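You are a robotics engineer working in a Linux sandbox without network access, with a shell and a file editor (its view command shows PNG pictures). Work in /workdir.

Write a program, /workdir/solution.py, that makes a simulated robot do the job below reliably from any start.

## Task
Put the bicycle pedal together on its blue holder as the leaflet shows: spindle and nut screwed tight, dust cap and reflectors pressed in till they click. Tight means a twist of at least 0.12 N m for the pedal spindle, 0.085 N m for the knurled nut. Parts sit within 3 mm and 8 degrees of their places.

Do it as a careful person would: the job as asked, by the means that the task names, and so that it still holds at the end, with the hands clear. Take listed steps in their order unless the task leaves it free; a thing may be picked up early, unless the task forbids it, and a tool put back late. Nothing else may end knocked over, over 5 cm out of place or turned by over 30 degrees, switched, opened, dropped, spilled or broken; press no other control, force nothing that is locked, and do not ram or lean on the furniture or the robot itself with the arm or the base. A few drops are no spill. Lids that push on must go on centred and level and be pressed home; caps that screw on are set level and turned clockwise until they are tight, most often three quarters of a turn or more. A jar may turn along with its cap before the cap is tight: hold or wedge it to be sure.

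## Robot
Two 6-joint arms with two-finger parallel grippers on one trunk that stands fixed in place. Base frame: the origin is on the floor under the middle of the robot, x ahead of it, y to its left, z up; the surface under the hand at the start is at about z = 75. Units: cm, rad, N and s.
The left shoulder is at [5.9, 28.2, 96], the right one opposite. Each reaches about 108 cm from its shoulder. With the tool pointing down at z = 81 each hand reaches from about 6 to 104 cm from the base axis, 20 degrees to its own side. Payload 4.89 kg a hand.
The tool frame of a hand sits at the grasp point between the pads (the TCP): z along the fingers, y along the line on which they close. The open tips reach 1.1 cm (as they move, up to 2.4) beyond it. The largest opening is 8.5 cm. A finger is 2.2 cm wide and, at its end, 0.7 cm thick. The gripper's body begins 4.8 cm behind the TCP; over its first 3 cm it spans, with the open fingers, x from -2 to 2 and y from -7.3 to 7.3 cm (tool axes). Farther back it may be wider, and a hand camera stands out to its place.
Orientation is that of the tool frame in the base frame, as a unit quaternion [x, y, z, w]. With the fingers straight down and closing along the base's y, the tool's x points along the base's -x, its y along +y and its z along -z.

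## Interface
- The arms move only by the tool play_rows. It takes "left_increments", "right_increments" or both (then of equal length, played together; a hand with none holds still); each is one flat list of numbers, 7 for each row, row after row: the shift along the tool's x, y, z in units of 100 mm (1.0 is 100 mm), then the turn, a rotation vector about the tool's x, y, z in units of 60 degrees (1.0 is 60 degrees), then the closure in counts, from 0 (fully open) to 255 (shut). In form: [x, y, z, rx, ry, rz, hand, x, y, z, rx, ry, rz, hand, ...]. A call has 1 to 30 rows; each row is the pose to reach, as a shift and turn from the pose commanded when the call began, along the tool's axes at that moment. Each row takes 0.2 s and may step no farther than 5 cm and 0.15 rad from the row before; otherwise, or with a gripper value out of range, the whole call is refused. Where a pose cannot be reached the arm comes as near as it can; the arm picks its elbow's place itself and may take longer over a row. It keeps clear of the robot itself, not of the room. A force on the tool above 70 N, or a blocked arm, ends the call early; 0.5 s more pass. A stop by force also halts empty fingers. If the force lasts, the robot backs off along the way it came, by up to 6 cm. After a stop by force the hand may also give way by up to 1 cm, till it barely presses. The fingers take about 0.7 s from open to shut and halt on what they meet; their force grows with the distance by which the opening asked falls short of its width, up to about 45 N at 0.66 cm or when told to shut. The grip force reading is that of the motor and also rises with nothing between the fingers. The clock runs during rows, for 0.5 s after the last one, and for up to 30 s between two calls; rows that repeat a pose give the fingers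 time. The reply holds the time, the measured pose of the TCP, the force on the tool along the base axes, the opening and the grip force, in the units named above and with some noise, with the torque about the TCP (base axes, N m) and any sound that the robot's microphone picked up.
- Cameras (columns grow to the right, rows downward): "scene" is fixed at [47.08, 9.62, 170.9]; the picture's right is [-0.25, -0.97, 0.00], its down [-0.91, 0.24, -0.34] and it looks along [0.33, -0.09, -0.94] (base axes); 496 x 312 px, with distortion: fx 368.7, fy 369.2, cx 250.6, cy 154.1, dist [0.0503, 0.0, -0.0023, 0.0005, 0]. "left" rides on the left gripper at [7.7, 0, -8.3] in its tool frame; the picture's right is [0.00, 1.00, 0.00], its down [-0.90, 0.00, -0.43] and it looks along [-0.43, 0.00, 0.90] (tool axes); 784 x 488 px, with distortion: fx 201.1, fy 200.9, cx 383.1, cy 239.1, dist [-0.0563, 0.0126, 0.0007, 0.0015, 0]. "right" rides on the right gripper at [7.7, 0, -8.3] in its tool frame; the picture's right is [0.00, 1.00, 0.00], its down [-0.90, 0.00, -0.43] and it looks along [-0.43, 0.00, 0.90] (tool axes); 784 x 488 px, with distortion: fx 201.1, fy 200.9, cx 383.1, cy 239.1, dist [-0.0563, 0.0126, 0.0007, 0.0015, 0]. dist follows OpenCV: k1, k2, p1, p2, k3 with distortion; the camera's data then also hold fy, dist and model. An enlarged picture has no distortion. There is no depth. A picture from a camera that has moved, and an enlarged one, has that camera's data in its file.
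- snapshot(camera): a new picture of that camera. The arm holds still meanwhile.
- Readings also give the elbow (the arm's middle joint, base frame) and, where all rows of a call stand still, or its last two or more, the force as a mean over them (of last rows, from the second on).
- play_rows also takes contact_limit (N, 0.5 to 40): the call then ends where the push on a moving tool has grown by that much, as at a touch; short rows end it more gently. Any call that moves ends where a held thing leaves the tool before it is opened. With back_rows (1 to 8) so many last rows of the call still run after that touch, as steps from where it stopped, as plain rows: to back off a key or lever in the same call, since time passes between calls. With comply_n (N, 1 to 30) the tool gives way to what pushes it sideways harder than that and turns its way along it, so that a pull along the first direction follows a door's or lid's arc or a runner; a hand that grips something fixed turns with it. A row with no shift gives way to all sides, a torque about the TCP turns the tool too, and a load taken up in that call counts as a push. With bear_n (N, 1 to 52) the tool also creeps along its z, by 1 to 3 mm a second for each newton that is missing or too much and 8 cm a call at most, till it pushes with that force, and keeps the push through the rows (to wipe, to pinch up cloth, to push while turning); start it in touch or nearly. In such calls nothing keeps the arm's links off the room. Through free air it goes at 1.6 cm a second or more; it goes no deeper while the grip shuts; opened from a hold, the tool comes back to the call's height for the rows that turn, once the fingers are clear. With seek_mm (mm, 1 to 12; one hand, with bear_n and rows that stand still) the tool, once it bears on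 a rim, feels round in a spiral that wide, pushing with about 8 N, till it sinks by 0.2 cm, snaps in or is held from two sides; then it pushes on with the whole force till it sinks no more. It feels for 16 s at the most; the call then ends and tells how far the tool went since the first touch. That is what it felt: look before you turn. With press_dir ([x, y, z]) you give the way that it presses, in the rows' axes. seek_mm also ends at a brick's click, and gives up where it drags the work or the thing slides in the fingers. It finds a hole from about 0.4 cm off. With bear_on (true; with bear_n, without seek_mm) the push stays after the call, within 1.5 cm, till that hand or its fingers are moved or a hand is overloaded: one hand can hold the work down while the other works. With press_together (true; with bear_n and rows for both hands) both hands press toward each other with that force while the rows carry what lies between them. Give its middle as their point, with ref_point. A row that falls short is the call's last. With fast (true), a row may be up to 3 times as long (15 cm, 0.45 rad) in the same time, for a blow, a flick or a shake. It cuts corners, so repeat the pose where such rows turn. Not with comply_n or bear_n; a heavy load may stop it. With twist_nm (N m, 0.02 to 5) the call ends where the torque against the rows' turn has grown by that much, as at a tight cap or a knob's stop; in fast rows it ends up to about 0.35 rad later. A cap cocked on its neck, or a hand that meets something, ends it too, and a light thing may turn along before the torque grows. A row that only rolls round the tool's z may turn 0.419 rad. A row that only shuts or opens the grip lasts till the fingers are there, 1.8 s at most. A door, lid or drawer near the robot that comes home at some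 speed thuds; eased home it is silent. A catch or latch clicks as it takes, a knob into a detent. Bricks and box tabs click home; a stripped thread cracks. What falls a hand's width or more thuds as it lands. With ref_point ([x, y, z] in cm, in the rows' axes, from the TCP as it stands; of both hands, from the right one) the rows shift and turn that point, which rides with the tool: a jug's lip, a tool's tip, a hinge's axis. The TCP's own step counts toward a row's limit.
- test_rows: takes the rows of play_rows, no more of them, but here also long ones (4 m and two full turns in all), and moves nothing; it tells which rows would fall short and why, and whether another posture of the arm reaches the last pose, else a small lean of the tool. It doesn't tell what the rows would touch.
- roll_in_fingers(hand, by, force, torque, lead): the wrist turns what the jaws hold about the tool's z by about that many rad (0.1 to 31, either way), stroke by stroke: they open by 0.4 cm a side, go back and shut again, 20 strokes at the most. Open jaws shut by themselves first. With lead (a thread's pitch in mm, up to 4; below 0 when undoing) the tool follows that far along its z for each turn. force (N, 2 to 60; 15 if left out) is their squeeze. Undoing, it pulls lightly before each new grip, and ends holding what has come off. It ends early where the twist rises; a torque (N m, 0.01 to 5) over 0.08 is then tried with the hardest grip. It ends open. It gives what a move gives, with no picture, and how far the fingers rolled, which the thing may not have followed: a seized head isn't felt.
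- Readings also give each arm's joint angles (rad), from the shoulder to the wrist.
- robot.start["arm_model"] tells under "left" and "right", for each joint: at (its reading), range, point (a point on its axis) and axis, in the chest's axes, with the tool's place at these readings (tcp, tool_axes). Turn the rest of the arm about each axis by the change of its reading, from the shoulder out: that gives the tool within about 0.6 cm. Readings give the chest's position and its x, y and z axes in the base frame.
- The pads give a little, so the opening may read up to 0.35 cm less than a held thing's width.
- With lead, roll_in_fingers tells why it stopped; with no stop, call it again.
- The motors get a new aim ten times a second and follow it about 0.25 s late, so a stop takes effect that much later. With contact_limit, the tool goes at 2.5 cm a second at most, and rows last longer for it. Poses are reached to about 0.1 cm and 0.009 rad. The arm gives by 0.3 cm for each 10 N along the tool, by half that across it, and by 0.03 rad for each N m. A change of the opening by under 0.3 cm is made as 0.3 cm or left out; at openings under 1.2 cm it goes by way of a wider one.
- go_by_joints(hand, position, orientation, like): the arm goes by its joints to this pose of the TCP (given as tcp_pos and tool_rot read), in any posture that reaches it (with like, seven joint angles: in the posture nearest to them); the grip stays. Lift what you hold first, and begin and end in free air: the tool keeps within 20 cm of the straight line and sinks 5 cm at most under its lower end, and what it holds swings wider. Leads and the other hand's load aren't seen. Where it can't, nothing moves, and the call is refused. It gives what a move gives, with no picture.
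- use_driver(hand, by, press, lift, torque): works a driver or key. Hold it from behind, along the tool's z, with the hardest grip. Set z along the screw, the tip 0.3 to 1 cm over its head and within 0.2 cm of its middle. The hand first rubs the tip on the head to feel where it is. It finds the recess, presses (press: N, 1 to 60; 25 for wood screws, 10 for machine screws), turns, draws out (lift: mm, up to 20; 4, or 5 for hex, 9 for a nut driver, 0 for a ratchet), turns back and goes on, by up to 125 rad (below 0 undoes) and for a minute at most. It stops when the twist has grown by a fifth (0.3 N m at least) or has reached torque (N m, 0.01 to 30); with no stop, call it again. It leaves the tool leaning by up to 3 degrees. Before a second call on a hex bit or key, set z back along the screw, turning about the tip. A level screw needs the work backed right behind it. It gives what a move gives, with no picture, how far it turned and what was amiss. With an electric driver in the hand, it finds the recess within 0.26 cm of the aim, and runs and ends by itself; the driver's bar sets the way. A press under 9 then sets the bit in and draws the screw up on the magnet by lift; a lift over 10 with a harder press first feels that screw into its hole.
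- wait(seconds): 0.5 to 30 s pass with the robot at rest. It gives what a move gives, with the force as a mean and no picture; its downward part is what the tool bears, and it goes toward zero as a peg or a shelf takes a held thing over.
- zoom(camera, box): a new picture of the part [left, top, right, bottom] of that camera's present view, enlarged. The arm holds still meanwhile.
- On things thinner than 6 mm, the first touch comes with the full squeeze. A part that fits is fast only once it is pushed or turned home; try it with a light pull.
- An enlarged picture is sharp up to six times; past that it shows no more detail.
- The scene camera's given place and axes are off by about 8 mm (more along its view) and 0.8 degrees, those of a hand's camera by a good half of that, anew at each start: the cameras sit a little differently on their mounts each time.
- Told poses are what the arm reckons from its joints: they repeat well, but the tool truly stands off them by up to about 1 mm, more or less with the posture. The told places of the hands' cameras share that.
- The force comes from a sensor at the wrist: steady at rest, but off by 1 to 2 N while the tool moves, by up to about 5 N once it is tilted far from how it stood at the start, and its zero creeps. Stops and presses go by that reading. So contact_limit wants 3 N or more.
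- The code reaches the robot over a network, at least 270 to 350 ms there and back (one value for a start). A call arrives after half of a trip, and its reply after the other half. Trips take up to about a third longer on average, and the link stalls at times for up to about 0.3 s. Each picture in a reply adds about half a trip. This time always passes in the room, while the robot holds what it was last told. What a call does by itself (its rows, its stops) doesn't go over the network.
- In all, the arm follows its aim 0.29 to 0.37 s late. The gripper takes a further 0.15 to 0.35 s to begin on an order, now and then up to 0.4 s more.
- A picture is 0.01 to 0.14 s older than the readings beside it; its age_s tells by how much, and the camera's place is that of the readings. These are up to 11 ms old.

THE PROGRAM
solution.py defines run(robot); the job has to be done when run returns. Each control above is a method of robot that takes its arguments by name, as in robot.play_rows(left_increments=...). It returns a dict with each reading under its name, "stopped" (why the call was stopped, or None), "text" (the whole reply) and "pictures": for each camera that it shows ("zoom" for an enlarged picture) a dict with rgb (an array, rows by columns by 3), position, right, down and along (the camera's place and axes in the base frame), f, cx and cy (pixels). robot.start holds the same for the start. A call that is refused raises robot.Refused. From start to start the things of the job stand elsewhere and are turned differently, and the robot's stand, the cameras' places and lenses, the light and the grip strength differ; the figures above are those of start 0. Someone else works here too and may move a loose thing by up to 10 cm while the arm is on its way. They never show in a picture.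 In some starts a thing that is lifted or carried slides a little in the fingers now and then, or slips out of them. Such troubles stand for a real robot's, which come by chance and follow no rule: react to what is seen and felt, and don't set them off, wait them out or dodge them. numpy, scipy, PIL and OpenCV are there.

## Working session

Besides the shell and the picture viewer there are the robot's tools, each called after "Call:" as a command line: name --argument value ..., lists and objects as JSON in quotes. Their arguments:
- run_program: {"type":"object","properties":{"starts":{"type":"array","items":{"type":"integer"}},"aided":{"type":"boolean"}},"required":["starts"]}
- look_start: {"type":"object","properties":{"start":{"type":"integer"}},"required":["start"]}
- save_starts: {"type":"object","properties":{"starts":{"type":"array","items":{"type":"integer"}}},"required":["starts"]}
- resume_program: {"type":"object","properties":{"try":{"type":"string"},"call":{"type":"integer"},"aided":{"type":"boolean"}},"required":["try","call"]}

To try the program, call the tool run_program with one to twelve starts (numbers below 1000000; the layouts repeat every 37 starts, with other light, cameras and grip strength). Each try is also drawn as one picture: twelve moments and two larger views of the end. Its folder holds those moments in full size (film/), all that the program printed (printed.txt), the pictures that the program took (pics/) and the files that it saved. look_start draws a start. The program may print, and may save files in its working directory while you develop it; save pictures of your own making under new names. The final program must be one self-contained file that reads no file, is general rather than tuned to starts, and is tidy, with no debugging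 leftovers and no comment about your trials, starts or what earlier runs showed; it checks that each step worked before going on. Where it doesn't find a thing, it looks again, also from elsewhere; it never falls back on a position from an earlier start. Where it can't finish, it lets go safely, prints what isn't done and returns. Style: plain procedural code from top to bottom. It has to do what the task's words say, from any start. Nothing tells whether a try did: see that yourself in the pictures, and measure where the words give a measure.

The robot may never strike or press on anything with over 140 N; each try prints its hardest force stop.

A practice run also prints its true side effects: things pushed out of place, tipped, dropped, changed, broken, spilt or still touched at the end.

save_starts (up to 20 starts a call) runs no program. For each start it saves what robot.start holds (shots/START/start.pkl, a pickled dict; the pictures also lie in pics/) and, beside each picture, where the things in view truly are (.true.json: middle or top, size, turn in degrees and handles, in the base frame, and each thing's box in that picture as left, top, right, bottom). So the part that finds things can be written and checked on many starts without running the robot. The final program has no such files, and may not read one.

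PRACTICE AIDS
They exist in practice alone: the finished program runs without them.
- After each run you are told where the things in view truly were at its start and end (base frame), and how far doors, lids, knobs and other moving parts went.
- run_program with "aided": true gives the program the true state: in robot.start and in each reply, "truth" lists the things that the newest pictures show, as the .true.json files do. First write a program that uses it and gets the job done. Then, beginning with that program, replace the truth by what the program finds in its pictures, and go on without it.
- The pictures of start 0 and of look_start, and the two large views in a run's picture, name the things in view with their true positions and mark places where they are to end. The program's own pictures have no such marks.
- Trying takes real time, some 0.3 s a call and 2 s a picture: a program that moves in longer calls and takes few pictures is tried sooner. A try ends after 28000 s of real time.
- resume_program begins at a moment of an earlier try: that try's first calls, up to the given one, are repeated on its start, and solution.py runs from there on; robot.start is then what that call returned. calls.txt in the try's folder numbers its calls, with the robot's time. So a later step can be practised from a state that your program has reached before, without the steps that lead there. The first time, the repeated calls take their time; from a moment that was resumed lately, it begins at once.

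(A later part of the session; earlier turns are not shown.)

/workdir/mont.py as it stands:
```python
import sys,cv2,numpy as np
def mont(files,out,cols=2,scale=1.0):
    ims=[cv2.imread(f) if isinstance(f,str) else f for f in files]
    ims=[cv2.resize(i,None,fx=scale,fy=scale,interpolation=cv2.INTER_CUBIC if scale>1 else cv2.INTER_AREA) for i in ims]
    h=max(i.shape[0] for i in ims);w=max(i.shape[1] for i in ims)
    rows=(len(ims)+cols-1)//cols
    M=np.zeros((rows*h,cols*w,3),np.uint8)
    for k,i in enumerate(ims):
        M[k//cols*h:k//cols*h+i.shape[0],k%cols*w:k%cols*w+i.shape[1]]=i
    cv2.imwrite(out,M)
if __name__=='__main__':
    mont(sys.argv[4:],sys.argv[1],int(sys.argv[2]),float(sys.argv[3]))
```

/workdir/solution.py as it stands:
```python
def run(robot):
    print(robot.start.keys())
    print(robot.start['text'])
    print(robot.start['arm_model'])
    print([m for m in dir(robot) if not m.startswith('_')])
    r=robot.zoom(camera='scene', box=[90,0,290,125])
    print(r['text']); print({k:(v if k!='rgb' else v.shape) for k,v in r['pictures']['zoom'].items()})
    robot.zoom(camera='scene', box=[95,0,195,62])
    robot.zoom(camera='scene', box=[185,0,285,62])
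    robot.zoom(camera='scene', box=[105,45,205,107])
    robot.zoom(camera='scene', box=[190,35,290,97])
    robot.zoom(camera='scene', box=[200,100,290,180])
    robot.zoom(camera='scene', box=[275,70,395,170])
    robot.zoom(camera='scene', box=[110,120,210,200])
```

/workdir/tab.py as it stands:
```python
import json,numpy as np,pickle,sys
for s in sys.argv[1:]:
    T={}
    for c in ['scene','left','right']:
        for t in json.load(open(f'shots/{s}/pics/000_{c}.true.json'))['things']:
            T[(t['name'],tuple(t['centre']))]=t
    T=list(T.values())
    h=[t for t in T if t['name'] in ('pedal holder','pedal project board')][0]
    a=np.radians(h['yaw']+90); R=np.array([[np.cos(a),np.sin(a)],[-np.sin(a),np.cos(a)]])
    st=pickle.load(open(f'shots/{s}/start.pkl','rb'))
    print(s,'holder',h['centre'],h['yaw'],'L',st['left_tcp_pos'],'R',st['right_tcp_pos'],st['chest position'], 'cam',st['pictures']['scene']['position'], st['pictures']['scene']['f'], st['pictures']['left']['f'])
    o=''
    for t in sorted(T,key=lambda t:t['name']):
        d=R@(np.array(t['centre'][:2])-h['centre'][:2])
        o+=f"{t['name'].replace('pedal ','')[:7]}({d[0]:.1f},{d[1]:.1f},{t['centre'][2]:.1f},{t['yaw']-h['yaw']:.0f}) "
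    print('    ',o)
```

```bash
cd /workdir; python3 - <<'E'
s=open('tab.py').read()
s=s.replace("h=[t for t in T if t['name'] in ('pedal holder','pedal project board')][0]","h=dict([t for t in T if t['name']=='pedal spindle'][0]); a=np.radians(h['yaw']+90); h['centre']=list(np.round(np.array(h['centre'][:2])-np.array([[np.cos(a),-np.sin(a)],[np.sin(a),np.cos(a)]])@[3,15],1))")
s=s.replace("print(s,'holder',h['centre']","print(s,'holder',np.array(h['centre'])")
s=s.replace("for t in sorted(T,key=lambda t:t['name']):","for t in sorted(T,key=lambda t:t['name']):\n        if t['name'] in ('pedal holder','pedal project board','pedal spindle'): continue")
open('tab.py','w').write(s)
E
python3 tab.py $(seq 0 19)
```

```text
0 holder [84.  4.] -90.0 L [57.95, 28.05, 106.87] R [62.14, -23.37, 102.69] [-0.01, 0.0, 96.0] cam [ 47.08   9.62 170.9 ] 368.7 201.1
     dust ca(-8.3,-35.9,77.2,-71) knurled(-6.0,-21.0,77.2,0) large b(3.0,29.0,77.4,0) body(8.3,-19.6,79.2,176) reflect(3.5,-30.0,79.1,0) reflect(8.5,-30.0,79.1,0) seal ri(-6.0,22.0,77.4,0) small b(-6.0,-13.0,77.4,0) spacer (8.5,-1.6,78.7,-72) 
1 holder [89.  9.] -90.0 L [68.24, 42.39, 107.28] R [62.6, -18.84, 102.34] [0.0, 0.01, 96.0] cam [ 57.78 -36.83 155.92] 390.8 201.1
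     dust ca(-14.9,-13.9,77.2,68) knurled(-6.0,-21.0,77.2,0) large b(3.0,29.0,77.4,0) body(3.6,-21.3,79.2,176) reflect(3.5,-30.0,79.1,0) reflect(8.5,-30.0,79.1,0) seal ri(-6.0,22.0,77.4,0) small b(-6.0,-13.0,77.4,0) spacer (-4.7,18.7,78.7,234) 
2 holder [84.  4.] -90.0 L [59.22, 25.02, 107.45] R [58.56, -28.78, 101.11] [0.0, 0.0, 96.0] cam [ 58.15   7.22 173.77] 328.9 201.1
     dust ca(-11.9,0.4,77.2,5) knurled(-6.0,-21.0,77.2,0) large b(3.0,29.0,77.4,0) body(15.9,-16.2,79.2,198) reflect(3.5,-30.0,79.1,0) reflect(8.5,-30.0,79.1,0) seal ri(-6.0,22.0,77.4,0) small b(-6.0,-13.0,77.4,0) spacer (12.1,-3.4,78.7,216) 
3 holder [84.  4.] -90.0 L [66.1, 31.67, 105.73] R [53.81, -28.2, 103.19] [0.0, 0.0, 96.0] cam [ 56.26   2.28 175.19] 399.1 201.1
     dust ca(-10.5,-33.4,77.2,57) knurled(-6.0,-21.0,77.2,0) large b(3.0,29.0,77.4,0) body(15.2,4.5,79.2,157) reflect(3.5,-30.0,79.1,0) reflect(8.5,-30.0,79.1,0) seal ri(-6.0,22.0,77.4,0) small b(-6.0,-13.0,77.4,0) spacer (10.1,-2.8,78.7,264) 
4 holder [84.  4.] -90.0 L [57.9, 19.21, 108.61] R [50.12, -25.06, 111.22] [-0.0, 0.01, 96.01] cam [ 61.46  31.65 175.47] 378.4 201.1
     dust ca(-10.5,-3.0,77.2,-16) knurled(-6.0,-21.0,77.2,0) large b(3.0,29.0,77.4,0) body(12.1,-4.7,79.2,60) reflect(3.5,-30.0,79.1,0) reflect(8.5,-30.0,79.1,0) seal ri(-6.0,22.0,77.4,0) small b(-6.0,-13.0,77.4,0) spacer (8.8,14.9,78.7,243) 
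5 holder [84.  9.] -90.0 L [70.45, 36.19, 102.97] R [67.53, -21.71, 102.25] [0.01, -0.01, 96.03] cam [ 47.81   4.82 169.2 ] 368.7 201.1
     dust ca(-14.8,-25.7,77.2,187) knurled(-6.0,-21.0,77.2,0) large b(3.0,29.0,77.4,0) body(8.9,-12.0,79.2,70) reflect(3.5,-30.0,79.1,0) reflect(8.5,-30.0,79.1,0) seal ri(-6.0,22.0,77.4,0) small b(-6.0,-13.0,77.4,0) spacer (10.5,-0.4,78.7,125) 
6 holder [84. -6.] -90.0 L [59.21, 15.78, 105.68] R [66.07, -44.66, 106.46] [-0.0, -0.01, 96.0] cam [ 56.87   9.45 172.87] 416.3 201.1
     dust ca(-14.8,-14.9,77.2,104) knurled(-6.0,-21.0,77.2,0) large b(3.0,29.0,77.4,0) body(10.4,12.5,79.2,100) reflect(3.5,-30.0,79.1,0) reflect(8.5,-30.0,79.1,0) seal ri(-6.0,22.0,77.4,0) small b(-6.0,-13.0,77.4,0) spacer (3.9,-9.7,78.7,60) 
7 holder [84.  9.] -90.0 L [61.3, 24.81, 102.73] R [56.29, -24.85, 110.43] [-0.0, -0.01, 96.0] cam [ 55.58  25.25 175.45] 416.3 201.1
     dust ca(-11.2,-22.4,77.2,140) knurled(-6.0,-21.0,77.2,0) large b(3.0,29.0,77.4,0) body(12.1,-19.9,79.2,136) reflect(3.5,-30.0,79.1,0) reflect(8.5,-30.0,79.1,0) seal ri(-6.0,22.0,77.4,0) small b(-6.0,-13.0,77.4,0) spacer (8.2,3.4,78.7,256) 
8 holder [84.  4.] -90.0 L [49.48, 26.36, 109.47] R [58.78, -29.78, 109.76] [-0.0, 0.02, 96.01] cam [ 62.86   4.14 177.08] 390.8 201.1
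     dust ca(-15.8,-28.8,77.2,49) knurled(-6.0,-21.0,77.2,0) large b(3.0,29.0,77.4,0) body(8.0,-4.4,79.2,4) reflect(3.5,-30.0,79.1,0) reflect(8.5,-30.0,79.1,0) seal ri(-6.0,22.0,77.4,0) small b(-6.0,-13.0,77.4,0) spacer (5.1,18.7,78.7,261) 
9 holder [84.  4.] -90.0 L [39.11, 61.72, 104.03] R [58.84, -30.78, 103.41] [0.01, -0.0, 96.0] cam [ 51.94  -5.41 191.77] 404.9 201.1
     dust ca(-14.8,-31.5,77.2,30) knurled(-6.0,-21.0,77.2,0) large b(3.0,29.0,77.4,0) body(8.7,-18.0,79.2,216) reflect(3.5,-30.0,79.1,0) reflect(8.5,-30.0,79.1,0) seal ri(-6.0,22.0,77.4,0) small b(-6.0,-13.0,77.4,0) spacer (-0.3,21.2,78.7,144) 
10 holder [84.  4.] -90.0 L [63.1, 21.2, 104.32] R [54.57, -28.44, 106.62] [-0.0, -0.02, 95.99] cam [ 47.44  -0.3  173.85] 363.4 201.1
     dust ca(-15.7,-0.2,77.2,2) knurled(-6.0,-21.0,77.2,0) large b(3.0,29.0,77.4,0) body(11.1,7.2,79.2,-61) reflect(3.5,-30.0,79.1,0) reflect(8.5,-30.0,79.1,0) seal ri(-6.0,22.0,77.4,0) small b(-6.0,-13.0,77.4,0) spacer (15.3,17.0,78.7,-90) 
11 holder [84. -1.] -90.0 L [63.02, 19.57, 107.09] R [69.38, -31.48, 102.88] [0.0, 0.01, 96.0] cam [ 47.83  -2.19 171.92] 405.0 201.1
     dust ca(-7.3,-36.7,77.2,-39) knurled(-6.0,-21.0,77.2,0) large b(3.0,29.0,77.4,0) body(5.5,-21.8,79.2,121) reflect(3.5,-30.0,79.1,0) reflect(8.5,-30.0,79.1,0) seal ri(-6.0,22.0,77.4,0) small b(-6.0,-13.0,77.4,0) spacer (13.7,-9.2,78.7,22) 
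12 holder [84.  4.] -90.0 L [64.38, 31.94, 104.91] R [65.09, -30.53, 111.3] [0.0, -0.0, 96.0] cam [ 54.78   9.65 173.04] 327.6 201.1
     dust ca(-7.5,-34.2,77.2,265) knurled(-6.0,-21.0,77.2,0) large b(3.0,29.0,77.4,0) body(0.8,-8.8,79.2,270) reflect(3.5,-30.0,79.1,0) reflect(8.5,-30.0,79.1,0) seal ri(-6.0,22.0,77.4,0) small b(-6.0,-13.0,77.4,0) spacer (15.1,1.2,78.7,37) 
13 holder [84. -1.] -90.0 L [52.95, 18.38, 108.08] R [51.58, -22.01, 110.68] [0.01, -0.0, 96.0] cam [ 55.95   2.99 172.54] 416.3 201.1
     dust ca(-13.8,-13.4,77.2,134) knurled(-6.0,-21.0,77.2,0) large b(3.0,29.0,77.4,0) body(11.3,-14.4,79.2,-61) reflect(3.5,-30.0,79.1,0) reflect(8.5,-30.0,79.1,0) seal ri(-6.0,22.0,77.4,0) small b(-6.0,-13.0,77.4,0) spacer (6.6,7.1,78.7,1) 
14 holder [84.  4.] -90.0 L [59.78, 26.7, 109.73] R [54.17, -29.69, 107.92] [0.0, -0.02, 95.98] cam [ 62.66  21.31 177.28] 416.3 201.1
     dust ca(-10.9,-9.3,77.2,-78) knurled(-6.0,-21.0,77.2,0) large b(3.0,29.0,77.4,0) body(14.6,-7.8,79.2,34) reflect(3.5,-30.0,79.1,0) reflect(8.5,-30.0,79.1,0) seal ri(-6.0,22.0,77.4,0) small b(-6.0,-13.0,77.4,0) spacer (15.2,17.0,78.7,192) 
15 holder [84.  9.] -90.0 L [57.67, 34.27, 101.94] R [53.27, -17.31, 110.71] [0.01, -0.01, 96.0] cam [ 62.2   11.13 176.72] 347.4 201.1
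     dust ca(-9.9,-11.9,77.2,76) knurled(-6.0,-21.0,77.2,0) large b(3.0,29.0,77.4,0) body(1.3,-12.7,79.2,7) reflect(3.5,-30.0,79.1,0) reflect(8.5,-30.0,79.1,0) seal ri(-6.0,22.0,77.4,0) small b(-6.0,-13.0,77.4,0) spacer (4.8,21.8,78.7,250) 
16 holder [89.  9.] -90.0 L [54.67, 31.69, 101.16] R [59.2, -20.39, 101.57] [0.01, -0.01, 96.0] cam [ 68.84  10.54 175.08] 356.3 201.1
     dust ca(-12.1,-16.4,77.2,-33) knurled(-6.0,-21.0,77.2,0) large b(3.0,29.0,77.4,0) body(9.5,-19.9,79.2,268) reflect(3.5,-30.0,79.1,0) reflect(8.5,-30.0,79.1,0) seal ri(-6.0,22.0,77.4,0) small b(-6.0,-13.0,77.4,0) spacer (7.1,15.7,78.7,183) 
17 holder [84.  4.] -90.0 L [64.36, 32.71, 107.19] R [51.46, -22.32, 107.21] [-0.01, -0.01, 96.01] cam [ 63.65   1.93 175.66] 380.3 201.1
     dust ca(-8.2,-33.8,77.2,54) knurled(-6.0,-21.0,77.2,0) large b(3.0,29.0,77.4,0) body(10.1,-10.0,79.2,-89) reflect(3.5,-30.0,79.1,0) reflect(8.5,-30.0,79.1,0) seal ri(-6.0,22.0,77.4,0) small b(-6.0,-13.0,77.4,0) spacer (12.1,11.2,78.7,260) 
18 holder [84. -1.] -90.0 L [60.74, 26.08, 106.07] R [61.67, -36.9, 103.85] [0.0, 0.0, 96.0] cam [ 51.2   13.28 171.56] 323.1 201.1
     dust ca(-9.3,-38.3,77.2,-8) knurled(-6.0,-21.0,77.2,0) large b(3.0,29.0,77.4,0) body(2.6,-17.0,79.2,34) reflect(3.5,-30.0,79.1,0) reflect(8.5,-30.0,79.1,0) seal ri(-6.0,22.0,77.4,0) small b(-6.0,-13.0,77.4,0) spacer (8.6,14.0,78.7,102) 
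19 holder [89.  4.] -90.0 L [61.38, 23.19, 101.04] R [62.97, -24.09, 105.87] [0.01, -0.02, 96.02] cam [ 62.44   4.81 174.27] 405.7 201.1
     dust ca(-13.4,-35.4,77.2,174) knurled(-6.0,-21.0,77.2,0) large b(3.0,29.0,77.4,0) body(7.1,-12.9,79.2,85) reflect(3.5,-30.0,79.1,0) reflect(8.5,-30.0,79.1,0) seal ri(-6.0,22.0,77.4,0) small b(-6.0,-13.0,77.4,0) spacer (-0.2,19.5,78.7,57) 
```

```bash
cd /workdir; python3 - <<'E'
import pickle,numpy as np
for s in [0,1,9,19]:
    st=pickle.load(open(f'shots/{s}/start.pkl','rb'))
    print(st['left_joint angles'],st['right_joint angles'],st['chest axes'],st['left_tool_rot'],st['right_tool_rot'])
    print({k:v for k,v in st['pictures']['left'].items() if k!='rgb'})
    print({k:v for k,v in st['pictures']['scene'].items() if k!='rgb'})
    m=st['arm_model']['left']
    P=np.array(m['point']);A=np.array(m['axis'])
    def perp(a,b,ax): d=b-a; return np.linalg.norm(d-ax*(d@ax)), d@ax
    print(perp(P[1],P[3],A[1]),perp(P[3],P[4],A[1]),perp(P[4],P[6],A[1]),perp(P[5],P[6],A[5]),perp(P[5],np.array(m['tcp']),A[6]), (np.array(m['tcp'])-P[0])@A[1])
E
```

```text
[0.01, 0.084, 0.0, 1.672, 1.756, 1.571, 0.01] [0.091, 0.234, 0.0, 1.607, 1.84, 1.569, 0.091] [[1.0, 0.0, 0.0], [0.0, 1.0, 0.0], [0.0, 0.0, 1.0]] [0.0, 1.0, 0.0, -0.001] [0.0, 1.0, 0.0, 0.0]
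{'position': array([ 50.24,  28.12, 115.27]), 'right': array([1.e-03, 1.e+00, 1.e-04]), 'down': array([ 9.029e-01, -9.000e-04,  4.299e-01]), 'along': array([ 4.299e-01, -3.000e-04, -9.029e-01]), 'f': 201.1, 'cx': 383.1, 'cy': 239.1, 'fy': 200.9, 'dist': array([-0.0563,  0.0126,  0.0007,  0.0015,  0.    ]), 'model': 'radial', 'age_s': 0.035}
{'position': array([ 47.08,   9.62, 170.9 ]), 'right': array([-0.2518, -0.9678,  0.    ]), 'down': array([-0.9109,  0.237 , -0.3376]), 'along': array([ 0.3268, -0.085 , -0.9413]), 'f': 368.7, 'cx': 250.6, 'cy': 154.1, 'fy': 369.2, 'dist': array([ 0.0503,  0.    , -0.0023,  0.0005,  0.    ]), 'model': 'radial', 'age_s': 0.097}
(np.float64(42.5005383094464), np.float64(13.097278)) (np.float64(39.200229585808), np.float64(0.0006480000000014362)) (np.float64(14.143974428511683), np.float64(-12.696176000000001)) (np.float64(9.996003664817273), np.float64(10.004055000000001)) (np.float64(10.004374086429106), np.float64(-24.206052000000007)) -13.398534000000001
[-0.223, 0.284, 0.0, 1.422, 1.709, 1.571, -0.222] [0.168, 0.283, 0.0, 1.553, 1.836, 1.571, 0.168] [[1.0, 0.0, 0.0], [0.0, 1.0, 0.0], [0.0, 0.0, 1.0]] [0.0, 1.0, 0.0, 0.001] [-0.001, 1.0, 0.0, 0.0]
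{'position': array([ 60.48,  42.4 , 115.64]), 'right': array([-0.0018,  1.    ,  0.0012]), 'down': array([0.9025, 0.0011, 0.4307]), 'along': array([ 0.4307,  0.0019, -0.9025]), 'f': 201.1, 'cx': 383.1, 'cy': 239.1, 'fy': 200.9, 'dist': array([-0.0563,  0.0126,  0.0007,  0.0015,  0.    ]), 'model': 'radial', 'age_s': 0.089}
{'position': array([ 57.78, -36.83, 155.92]), 'right': array([ 0.8768, -0.4809,  0.    ]), 'down': array([-0.3753, -0.6842, -0.6253]), 'along': array([ 0.3007,  0.5483, -0.7803]), 'f': 390.8, 'cx': 250.6, 'cy': 154.1, 'fy': 391.3, 'dist': array([ 0.0503,  0.    , -0.0023,  0.0005,  0.    ]), 'model': 'radial', 'age_s': 0.086}
(np.float64(42.50313722272962), np.float64(13.101381000000003)) (np.float64(39.193904821694886), np.float64(-0.004983000000003219)) (np.float64(14.150936824099364), np.float64(-12.690486000000003)) (np.float64(10.007018413947556), np.float64(10.002539999999994)) (np.float64(10.001082539236322), np.float64(-24.206469)) -13.390649999999996
[-0.892, -0.29, 0.0, 2.08, 1.791, 1.571, -0.89] [-0.04, 0.108, 0.0, 1.737, 1.845, 1.571, -0.04] [[1.0, 0.0, 0.0], [0.0, 1.0, 0.0], [0.0, 0.0, 1.0]] [-0.001, 1.0, 0.001, 0.001] [0.0, 1.0, 0.0, 0.0]
{'position': array([ 31.45,  61.74, 112.39]), 'right': array([8.e-04, 1.e+00, 2.e-03]), 'down': array([ 0.9023, -0.0015,  0.4309]), 'along': array([ 0.4309,  0.0016, -0.9023]), 'f': 201.1, 'cx': 383.1, 'cy': 239.1, 'fy': 200.9, 'dist': array([-0.0563,  0.0126,  0.0007,  0.0015,  0.    ]), 'model': 'radial', 'age_s': 0.04}
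{'position': array([ 51.94,  -5.41, 191.77]), 'right': array([ 0.4067, -0.9135,  0.    ]), 'down': array([-0.8847, -0.3939, -0.2495]), 'along': array([ 0.2279,  0.1015, -0.9684]), 'f': 404.9, 'cx': 250.6, 'cy': 154.1, 'fy': 405.5, 'dist': array([ 0.0503,  0.    , -0.0023,  0.0005,  0.    ]), 'model': 'radial', 'age_s': 0.083}
(np.float64(42.49880853523308), np.float64(13.106276000000003)) (np.float64(39.2008850207002), np.float64(-0.003687000000004541)) (np.float64(14.137206862401099), np.float64(-12.698133)) (np.float64(9.998006910915432), np.float64(9.994484)) (np.float64(10.004881967324973), np.float64(-24.19804)) -13.395107999999997
[0.096, 0.229, 0.0, 1.656, 1.885, 1.569, 0.096] [0.079, 0.23, 0.0, 1.529, 1.758, 1.571, 0.079] [[1.0, 0.0, 0.0], [0.0, 1.0, 0.0], [0.0, 0.0, 1.0]] [0.0, 1.0, -0.001, 0.0] [0.0, 1.0, 0.0, 0.0]
{'position': array([ 53.64,  23.2 , 109.4 ]), 'right': array([-1.e-03,  1.e+00, -1.e-04]), 'down': array([9.034e-01, 9.000e-04, 4.289e-01]), 'along': array([ 4.289e-01,  2.000e-04, -9.034e-01]), 'f': 201.1, 'cx': 383.1, 'cy': 239.1, 'fy': 200.9, 'dist': array([-0.0563,  0.0126,  0.0007,  0.0015,  0.    ]), 'model': 'radial', 'age_s': 0.021}
{'position': array([ 62.44,   4.81, 174.27]), 'right': array([-0.1652, -0.9863,  0.    ]), 'down': array([-0.9516,  0.1594, -0.2627]), 'along': array([ 0.2591, -0.0434, -0.9649]), 'f': 405.7, 'cx': 250.6, 'cy': 154.1, 'fy': 406.3, 'dist': array([ 0.0503,  0.    , -0.0023,  0.0005,  0.    ]), 'model': 'radial', 'age_s': 0.062}
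(np.float64(42.502077593915935), np.float64(13.105594)) (np.float64(39.198654309014174), np.float64(0.000601999999999119)) (np.float64(14.151781276346968), np.float64(-12.710102000000003)) (np.float64(10.005007760567485), np.float64(10.002161000000003)) (np.float64(10.000566961721583), np.float64(-24.205323)) -13.428023999999999
```

Call:
look_start --start 19

```text
time_s: 0.0
left_tcp_pos: [61.38, 23.19, 101.04]
left_tool_rot: [0.0, 1.0, -0.001, 0.0]
left_force: [0.0, 0.0, 0.0]
left_moment: [0.0, 0.0, 0.0]
left_grip_width: 8.51
left_grasp_force: 0.1
left_joint angles: [0.096, 0.229, 0.0, 1.656, 1.885, 1.569, 0.096]
left_elbow: [15.6, 40.39, 137.39]
right_tcp_pos: [62.97, -24.09, 105.87]
right_tool_rot: [0.0, 1.0, 0.0, 0.0]
right_force: [0.0, 0.0, 0.0]
right_moment: [0.0, 0.0, 0.0]
right_grip_width: 8.51
right_grasp_force: 0.0
right_joint angles: [0.079, 0.23, 0.0, 1.529, 1.758, 1.571, 0.079]
right_elbow: [15.59, -40.5, 137.41]
chest position: [0.01, -0.02, 96.02]
chest axes: [[1.0, 0.0, 0.0], [0.0, 1.0, 0.0], [0.0, 0.0, 1.0]]
pictures: runs/003_start19/pics/000_scene.png, runs/003_start19/pics/000_right.png, runs/003_start19/pics/000_left.png
```

```bash
mkdir -p /workdir/dev; cd /workdir/dev; cat > lib0.py <<'E'
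import numpy as np, cv2, pickle
from scipy.spatial.transform import Rotation as Rot
np.set_printoptions(precision=3, suppress=True, linewidth=200)
S = {}
DOWN = np.diag([-1.0, 1.0, -1.0])
def rz(a): return Rot.from_euler('z', a, degrees=True).as_matrix()
def ry(a): return Rot.from_euler('y', a, degrees=True).as_matrix()
def ori(az=0, tilt=0, roll=0):
    return rz(az) @ ry(-tilt) @ DOWN @ rz(-roll)
def call(name, **kw):
    r = getattr(S['robot'], name)(**kw)
    if 'left_tcp_pos' in r: S['last'] = r
    S['n'] = S.get('n', 0) + 1
    return r
def pose(h):
    r = S['last']
    return np.array(r[h + '_tcp_pos'], float), Rot.from_quat(r[h + '_tool_rot']).as_matrix()
def init(robot):
    S['robot'] = robot; S['last'] = robot.start; S['grip'] = {'left': 0, 'right': 0}; S['n'] = 0
def counts(w): return float(np.clip(255 * (1 - w / 8.5), 0, 255))
def show(h, r, tag=''):
    p, R = pose(h)
    keep = [l for l in r['text'].split('\n') if not l.startswith(('left_', 'right_', 'chest', 'time_s'))]
    print(f"#{S['n']} t={r['time_s']:.1f} {tag} p={p} tilt={np.degrees(np.arccos(min(1,-R[2,2]))):.2f} F={np.array(r[h+'_force'])} M={np.array(r[h+'_moment'])} w={r[h+'_grip_width']} g={r[h+'_grasp_force']} stop={r['stopped']} {keep}")
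def move(h, p=None, R=None, grip=None, step=4.0, turn=0.13, hold=0, tag=None, **kw):
    p0, R0 = pose(h)
    p = p0 if p is None else np.array(p, float)
    R = R0 if R is None else R
    if grip is not None: S['grip'][h] = grip
    d = R0.T @ (p - p0); w = Rot.from_matrix(R0.T @ R).as_rotvec()
    n = int(max(1, np.ceil(np.linalg.norm(d) / step), np.ceil(np.linalg.norm(w) / turn)))
    if n + hold > 30:
        f = (30 - hold) / n * 0.9
        move(h, p0 + f * (p - p0), R0 @ Rot.from_rotvec(w * f).as_matrix(), step=step, turn=turn, **kw)
        return move(h, p, R, step=step, turn=turn, hold=hold, tag=tag, **kw)
    rows = []
    for i in list(range(1, n + 1)) + [n] * hold:
        rows += list(d * i / n / 10) + list(w * i / n / (np.pi / 3)) + [S['grip'][h]]
    r = call('play_rows', **{h + '_increments': [float(x) for x in rows]}, **kw)
    if tag is not None: show(h, r, tag)
    return r
def still(h, grip=None, n=1, tag=None, **kw):
    if grip is not None: S['grip'][h] = grip
    r = call('play_rows', **{h + '_increments': [0, 0, 0, 0, 0, 0, float(S['grip'][h])] * n}, **kw)
    if tag is not None: show(h, r, tag)
    return r
def campose(h):
    p, R = pose(h)
    a = np.arctan2(0.43, 0.903)
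    C = np.array([[0, 1, 0], [-np.cos(a), 0, -np.sin(a)], [-np.sin(a), 0, np.cos(a)]]).T
    return p + R @ [7.7, 0, -8.3], R @ C
def zoom_at(h, X, z=6.0, name=None):
    c, C = campose(h)
    q = C.T @ (np.array(X) - c); x, y = q[:2] / q[2]
    r2 = x * x + y * y; k = 1 - 0.0563 * r2 + 0.0126 * r2 * r2
    u, v = 383.1 + 201.1 * x * k, 239.1 + 200.9 * y * k
    w, hh = 392 / z, 244 / z
    u = np.clip(u, w, 784 - w); v = np.clip(v, hh, 488 - hh)
    r = call('zoom', camera=h, box=[int(round(t)) for t in (u - w, v - hh, u + w, v + hh)])
    pic = r['pictures']['zoom']
    if name: pickle.dump((pic, pose(h), S['last'].get(h + '_grip_width')), open(name + '.pkl', 'wb'))
    return pic
def truth(r=None):
    T = {}
    for t in (r or S['robot'].start)['truth']:
        T.setdefault(t['name'], []).append(t)
    return T
E
cat > e1.py <<'E'
def run(robot):
    init(robot)
    print(robot.start['truth'])
    h='left'
    r=move(h,[80,19,95],ori(0,0),tag='a')
    print(r['text']); print(r.keys())
    r=move(h,[80,19,95],ori(0,0),tag='a')
    r=move(h,[80,19,95],ori(0,0),tag='a')
    r=call('snapshot',camera='left'); print(r['text'], r.keys())
    r=move(h,[80,19,84],ori(0,0),tag='a')
    r=call('snapshot',camera='left')
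    zoom_at(h,[87,19,82],2.5,'spindle_a')
    zoom_at(h,[87,19,79],6,'spindle_b')
    zoom_at(h,[87,19,86],6,'spindle_c')
    zoom_at(h,[78,26,77.4],6,'seal_a')
    r=move(h,[85,29,84],ori(0,0),tag='a')
    zoom_at(h,[78,26,77.4],6,'seal_b')
    zoom_at(h,[87,33,77.4],6,'lb_a')
    r=move(h,[82,29,95],ori(0,0),tag='a')
    r=move(h,[84,4,95],ori(0,0),tag='a')
    r=move(h,[84,4,84],ori(0,0),tag='a')
    r=call('snapshot',camera='left')
    zoom_at(h,[84,4,79],4,'holder_a')
    zoom_at(h,[92.5,2.4,79],4,'sleeve_a')
    r=move(h,[84,4,95],ori(0,0),tag='a')
    r=move(h,[60,30,100],ori(0,0),tag='a')
    h='right'
    r=move(h,[82,-13,95],ori(0,0),tag='a')
    r=move(h,[82,-13,83],ori(0,0),tag='a')
    r=call('snapshot',camera='right')
    zoom_at(h,[78,-9,77.4],6,'sb_a')
    zoom_at(h,[78,-17,77.4],6,'nut_a')
    r=move(h,[86,-15.6,92],ori(0,0),tag='a')
    r=move(h,[93,-15.6,88],ori(0,0),tag='a')
    r=call('snapshot',camera='right')
    zoom_at(h,[92.3,-15.6,80],4,'body_a')
    r=move(h,[90,-26,86],ori(0,0),tag='a')
    r=call('snapshot',camera='right')
    zoom_at(h,[87.5,-26,80],5,'refl_a')
    zoom_at(h,[92.3,-15.6,80],4,'body_b')
    r=move(h,[75,-31.9,83],ori(0,0),tag='a')
    zoom_at(h,[75.7,-31.9,77],5,'cap_a')
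    for g in (50,100,150,200,220,240,255,0):
        still(h,g,tag='grip %d'%g)
E
cat lib0.py e1.py > ../solution.py
```

```text
(no output)
```

Call:
run_program --starts '[0]' --aided true

```text
start 0: the program ran to its end; ended at 53 s after 44 calls; force stops 0; side effects: none; picture: runs/004_start0/film.png
truly, at the start (base frame, cm): seal ring middle [78.0, 26.0, 77.4], turned -90.0 degrees; large bearing middle [87.0, 33.0, 77.4], turned -90.0 degrees; spacer sleeve middle [92.5, 2.4, 78.7], turned -162.0 degrees; pedal body middle [92.3, -15.6, 79.2], turned 86.0 degrees; small bearing middle [78.0, -9.0, 77.4], turned -90.0 degrees; pedal spindle middle [87.0, 19.0, 82.0], turned -90.0 degrees; knurled nut middle [78.0, -17.0, 77.2], turned -90.0 degrees; dust cap middle [75.7, -31.9, 77.2], turned -161.0 degrees; pedal reflector middle [87.5, -26.0, 79.1], turned -90.0 degrees; pedal reflector middle [92.5, -26.0, 79.1], turned -90.0 degrees; pedal holder middle [84.0, 4.0, 78.0], turned -90.0 degrees; pedal project board middle [84.0, 4.0, 76.7], turned -90.0 degrees
truly, at the end (base frame, cm): seal ring middle [78.0, 26.0, 77.4], turned -90.0 degrees; large bearing middle [87.0, 33.0, 77.4], turned -90.0 degrees; spacer sleeve middle [92.5, 2.4, 78.7], turned -162.0 degrees; pedal body middle [92.3, -15.6, 79.2], turned 86.0 degrees; small bearing middle [78.0, -9.0, 77.4], turned -90.0 degrees; pedal spindle middle [87.0, 19.0, 82.0], turned -90.0 degrees; knurled nut middle [78.0, -17.0, 77.2], turned -90.0 degrees; dust cap middle [75.7, -31.9, 77.2], turned -161.0 degrees; pedal reflector middle [87.5, -26.0, 79.1], turned -90.0 degrees; pedal reflector middle [92.5, -26.0, 79.1], turned -90.0 degrees; pedal holder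 middle [84.0, 4.0, 78.0], turned -90.0 degrees; pedal project board middle [84.0, 4.0, 76.7], turned -90.0 degrees
=0.23 F=[ 0.6 -0.3  0.6] M=[0.01 0.07 0.03] w=8.53 g=0.1 stop=None ["right joints allow a turn about the tool's z of: [2.793, -3.142]"]
#23 t=27.7 a p=[ 82.12 -13.01  83.04] tilt=0.16 F=[0.3 0.  0.7] M=[-0.02  0.03  0.03] w=8.53 g=0.1 stop=None ["right joints allow a turn about the tool's z of: [2.793, -3.142]"]
#27 t=30.9 a p=[ 85.97 -15.62  91.97] tilt=0.16 F=[0.2 0.2 0. ] M=[-0.05  0.02  0.01] w=8.53 g=0.1 stop=None ["right joints allow a turn about the tool's z of: [2.793, -3.142]"]
#28 t=32.5 a p=[ 92.95 -15.64  88.05] tilt=0.26 F=[0.  0.  0.6] M=[-0.03  0.01  0.  ] w=8.53 g=0.1 stop=None ["right joints allow a turn about the tool's z of: [2.793, -3.142]"]
#31 t=35.4 a p=[ 90.06 -25.98  85.95] tilt=0.41 F=[0.2 0.2 0.8] M=[-0.04  0.03  0.  ] w=8.53 g=0.0 stop=None ["right joints allow a turn about the tool's z of: [2.967, -2.967]"]
#35 t=39.0 a p=[ 74.97 -31.91  83.03] tilt=0.11 F=[ 0.2 -0.2  0.2] M=[0.03 0.03 0.01] w=8.53 g=0.0 stop=None ["right joints allow a turn about the tool's z of: [2.967, -2.967]"]
#37 t=41.2 grip 50 p=[ 75.   -31.87  83.03] tilt=0.26 F=[ 0.4 -0.3  0.4] M=[0.07 0.07 0.  ] w=6.85 g=0.1 stop=None ["right joints allow a turn about the tool's z of: [2.967, -2.967]"]
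#38 t=42.8 grip 100 p=[ 75.   -31.87  83.03] tilt=0.26 F=[0.2 0.  0.4] M=[0.01 0.04 0.01] w=5.24 g=0.0 stop=None ["right joints allow a turn about the tool's z of: [2.967, -2.967]"]
#39 t=44.4 grip 150 p=[ 75.   -31.87  83.04] tilt=0.26 F=[ 0.5 -0.4  0.3] M=[0.07 0.07 0.  ] w=3.51 g=0.0 stop=None ["right joints allow a turn about the tool's z of: [2.967, -2.967]"]
#40 t=46.0 grip 200 p=[ 75.   -31.87  83.04] tilt=0.26 F=[ 0.3 -0.4  0.5] M=[0.07 0.04 0.01] w=1.83 g=0.0 stop=None ["right joints allow a turn about the tool's z of: [2.967, -2.967]"]
#41 t=47.4 grip 220 p=[ 75.   -31.87  83.03] tilt=0.26 F=[ 0.5 -0.3  0.5] M=[0.05 0.08 0.  ] w=1.12 g=0.1 stop=None ["right joints allow a turn about the tool's z of: [2.967, -2.967]"]
#42 t=49.0 grip 240 p=[ 75.   -31.87  83.04] tilt=0.26 F=[ 0.1 -0.4  0.5] M=[0.06 0.03 0.01] w=0.43 g=0.1 stop=None ["right joints allow a turn about the tool's z of: [2.967, -2.967]"]
#43 t=50.4 grip 255 p=[ 75.   -31.87  83.04] tilt=0.26 F=[ 0.5 -0.6  0.7] M=[0.09 0.08 0.01] w=0.0 g=36.6 stop=None ["right joints allow a turn about the tool's z of: [2.967, -2.967]"]
#44 t=52.4 grip 0 p=[ 75.   -31.87  83.04] tilt=0.26 F=[ 0.1 -0.1  0.6] M=[0.04 0.01 0.  ] w=8.53 g=0.1 stop=None ["right joints allow a turn about the tool's z of: [2.967, -2.967]"]
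```

```bash
cd /workdir; head -60 runs/004_start0/printed.txt | cut -c1-400; ls runs/004_start0 runs/004_start0/pics; python3 mont.py pics/m.png 2 1 $(ls runs/004_start0/pics/*.png | tail -n +4 | head -10);  python3 mont.py pics/m2.png 2 1 $(ls runs/004_start0/pics/*.png | tail -n +14)
```

```text
[{'name': 'seal ring', 'centre': [78.0, 26.0, 77.4], 'size': [2.3, 2.2, 0.4], 'yaw': -90.0, 'tilt': 0, 'foot_top_z': [77.2, 77.6]}, {'name': 'large bearing', 'centre': [87.0, 33.0, 77.4], 'size': [2.2, 2.1, 0.8], 'yaw': -90.0, 'tilt': 0, 'foot_top_z': [77.0, 77.8]}, {'name': 'spacer sleeve', 'centre': [92.5, 2.4, 78.7], 'size': [1.4, 1.3, 5.0], 'yaw': -162.0, 'tilt': 0, 'foot_top_z': [76.2, 81.2]}
#1 t=2.3 a p=[80.02 18.98 94.95] tilt=0.36 F=[-0.3  0.1  0.1] M=[-0.02 -0.06  0.  ] w=8.53 g=0.1 stop=None ["left joints allow a turn about the tool's z of: [3.142, -2.793]"]
time_s: 2.3
left_tcp_pos: [80.02, 18.98, 94.95]
left_tool_rot: [0.0, 1.0, 0.001, -0.003]
left_force: [-0.3, 0.1, 0.1]
left_moment: [-0.02, -0.06, 0.0]
left_grip_width: 8.53
left_grasp_force: 0.1
left_joint angles: [0.127, 0.726, 0.0, 1.066, 1.787, 1.571, 0.129]
left_elbow: [33.89, 37.72, 127.79]
right_tcp_pos: [62.14, -23.38, 102.69]
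right_tool_rot: [0.0, 1.0, 0.0, 0.0]
right_force: [0.2, -0.6, 0.3]
right_moment: [0.06, 0.03, 0.01]
right_grip_width: 8.53
right_grasp_force: 0.0
right_joint angles: [0.093, 0.234, 0.0, 1.607, 1.841, 1.571, 0.091]
right_elbow: [15.7, -40.41, 137.29]
left joints allow a turn about the tool's z of: [3.142, -2.793]
chest position: [0.0, 0.0, 96.0]
chest axes: [[1.0, -0.0001, 0.0], [0.0001, 1.0, 0.0], [0.0, 0.0, 1.0]]
dict_keys(['stopped', 'text', 'time_s', 'left_tcp_pos', 'left_tool_rot', 'left_force', 'left_moment', 'left_grip_width', 'left_grasp_force', 'left_joint angles', 'left_elbow', 'right_tcp_pos', 'right_tool_rot', 'right_force', 'right_moment', 'right_grip_width', 'right_grasp_force', 'right_joint angles', 'right_elbow', "left joints allow a turn about the tool's z of", 'chest position', 'chest axes'
#2 t=3.5 a p=[80.01 19.02 95.01] tilt=0.36 F=[-0.5  0.1 -0.2] M=[-0.03 -0.08  0.  ] w=8.53 g=0.1 stop=None ["left joints allow a turn about the tool's z of: [3.142, -2.793]"]
#3 t=4.7 a p=[80.   19.01 95.  ] tilt=0.11 F=[ 0.4 -0.3 -0.1] M=[0.03 0.05 0.  ] w=8.53 g=0.1 stop=None ["left joints allow a turn about the tool's z of: [3.142, -2.793]"]
taken dict_keys(['stopped', 'text', 'taken', 'truth', 'pictures'])
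#5 t=6.8 a p=[80.   18.99 84.04] tilt=0.16 F=[ 0.  -0.5  0.5] M=[ 0.07 -0.01  0.  ] w=8.53 g=0.0 stop=None ["left joints allow a turn about the tool's z of: [3.142, -2.793]"]
#11 t=11.1 a p=[84.96 29.07 84.02] tilt=0.26 F=[-0.2 -0.3  0.6] M=[ 0.04 -0.07 -0.01] w=8.53 g=0.0 stop=None ["left joints allow a turn about the tool's z of: [2.967, -2.967]"]
#14 t=13.8 a p=[81.98 28.89 95.05] tilt=0.47 F=[ 0.  -0.1  0.3] M=[ 0.01  0.   -0.02] w=8.53 g=0.1 stop=None ["left joints allow a turn about the tool's z of: [2.967, -2.967]"]
#15 t=16.2 a p=[84.01  3.97 94.99] tilt=0.16 F=[-0.2 -0.2  0.6] M=[ 0.03 -0.03 -0.01] w=8.53 g=0.1 stop=None ["left joints allow a turn about the tool's z of: [3.316, -2.618]"]
#16 t=17.8 a p=[84.02  3.97 84.07] tilt=0.11 F=[ 0.2 -0.3  0.1] M=[0.03 0.02 0.01] w=8.53 g=0.1 stop=None ["left joints allow a turn about the tool's z of: [3.316, -2.618]"]
#20 t=21.1 a p=[83.99  4.08 94.94] tilt=0.41 F=[ 0.   0.  -0.5] M=[ 0.01  0.01 -0.02] w=8.53 g=0.0 stop=None ["left joints allow a turn about the tool's z of: [3.316, -2.618]"]
#21 t=23.9 a p=[ 59.99  29.92 100.07] tilt=0.41 F=[ 0.5 -0.1  0.4] M=[ 0.04  0.05 -0.01] w=8.53 g=0.0 stop=None ["left joints allow a turn about the tool's z of: [2.967, -2.967]"]
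#22 t=26.1 a p=[ 81.95 -12.99  94.95] tilt=0.23 F=[ 0.6 -0.3  0.6] M=[0.01 0.07 0.03] w=8.53 g=0.1 stop=None ["right joints allow a turn about the tool's z of: [2.793, -3.142]"]
#23 t=27.7 a p=[ 82.12 -13.01  83.04] tilt=0.16 F=[0.3 0.  0.7] M=[-0.02  0.03  0.03] w=8.53 g=0.1 stop=None ["right joints allow a turn about the tool's z of: [2.793, -3.142]"]
#27 t=30.9 a p=[ 85.97 -15.62  91.97] tilt=0.16 F=[0.2 0.2 0. ] M=[-0.05  0.02  0.01] w=8.53 g=0.1 stop=None ["right joints allow a turn about the tool's z of: [2.793, -3.142]"]
#28 t=32.5 a p=[ 92.95 -15.64  88.05] tilt=0.26 F=[0.  0.  0.6] M=[-0.03  0.01  0.  ] w=8.53 g=0.1 stop=None ["right joints allow a turn about the tool's z of: [2.793, -3.142]"]
#31 t=35.4 a p=[ 90.06 -25.98  85.95] tilt=0.41 F=[0.2 0.2 0.8] M=[-0.04  0.03  0.  ] w=8.53 g=0.0 stop=None ["right joints allow a turn about the tool's z of: [2.967, -2.967]"]
#35 t=39.0 a p=[ 74.97 -31.91  83.03] tilt=0.11 F=[ 0.2 -0.2  0.2] M=[0.03 0.03 0.01] w=8.53 g=0.0 stop=None ["right joints allow a turn about the tool's z of: [2.967, -2.967]"]
#37 t=41.2 grip 50 p=[ 75.   -31.87  83.03] tilt=0.26 F=[ 0.4 -0.3  0.4] M=[0.07 0.07 0.  ] w=6.85 g=0.1 stop=None ["right joints allow a turn about the tool's z of: [2.967, -2.967]"]
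#38 t=42.8 grip 100 p=[ 75.   -31.87  83.03] tilt=0.26 F=[0.2 0.  0.4] M=[0.01 0.04 0.01] w=5.24 g=0.0 stop=None ["right joints allow a turn about the tool's z of: [2.967, -2.967]"]
#39 t=44.4 grip 150 p=[ 75.   -31.87  83.04] tilt=0.26 F=[ 0.5 -0.4  0.3] M=[0.07 0.07 0.  ] w=3.51 g=0.0 stop=None ["right joints allow a turn about the tool's z of: [2.967, -2.967]"]
#40 t=46.0 grip 200 p=[ 75.   -31.87  83.04] tilt=0.26 F=[ 0.3 -0.4  0.5] M=[0.07 0.04 0.01] w=1.83 g=0.0 stop=None ["right joints allow a turn about the tool's z of: [2.967, -2.967]"]
#41 t=47.4 grip 220 p=[ 75.   -31.87  83.03] tilt=0.26 F=[ 0.5 -0.3  0.5] M=[0.05 0.08 0.  ] w=1.12 g=0.1 stop=None ["right joints allow a turn about the tool's z of: [2.967, -2.967]"]
#42 t=49.0 grip 240 p=[ 75.   -31.87  83.04] tilt=0.26 F=[ 0.1 -0.4  0.5] M=[0.06 0.03 0.01] w=0.43 g=0.1 stop=None ["right joints allow a turn about the tool's z of: [2.967, -2.967]"]
#43 t=50.4 grip 255 p=[ 75.   -31.87  83.04] tilt=0.26 F=[ 0.5 -0.6  0.7] M=[0.09 0.08 0.01] w=0.0 g=36.6 stop=None ["right joints allow a turn about the tool's z of: [2.967, -2.967]"]
#44 t=52.4 grip 0 p=[ 75.   -31.87  83.04] tilt=0.26 F=[ 0.1 -0.1  0.6] M=[0.04 0.01 0.  ] w=8.53 g=0.1 stop=None ["right joints allow a turn about the tool's z of: [2.967, -2.967]"]
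runs/004_start0:
body_a.pkl
body_b.pkl
calls.txt
cap_a.pkl
film
film.png
holder_a.pkl
lb_a.pkl
nut_a.pkl
pics
printed.txt
refl_a.pkl
sb_a.pkl
seal_a.pkl
seal_b.pkl
sleeve_a.pkl
solution.py
spindle_a.pkl
spindle_b.pkl
spindle_c.pkl

runs/004_start0/pics:
000_left.json
000_left.png
000_right.json
000_right.png
000_scene.json
000_scene.png
004_left.json
004_left.png
007_left.json
007_left.png
008_zoom.json
008_zoom.png
009_zoom.json
009_zoom.png
010_zoom.json
010_zoom.png
011_zoom.json
011_zoom.png
014_zoom.json
014_zoom.png
015_zoom.json
015_zoom.png
020_left.json
020_left.png
021_zoom.json
021_zoom.png
022_zoom.json
022_zoom.png
028_right.json
028_right.png
029_zoom.json
029_zoom.png
030_zoom.json
030_zoom.png
034_right.json
034_right.png
035_zoom.json
035_zoom.png
038_right.json
038_right.png
039_zoom.json
039_zoom.png
040_zoom.json
040_zoom.png
042_zoom.json
042_zoom.png
```

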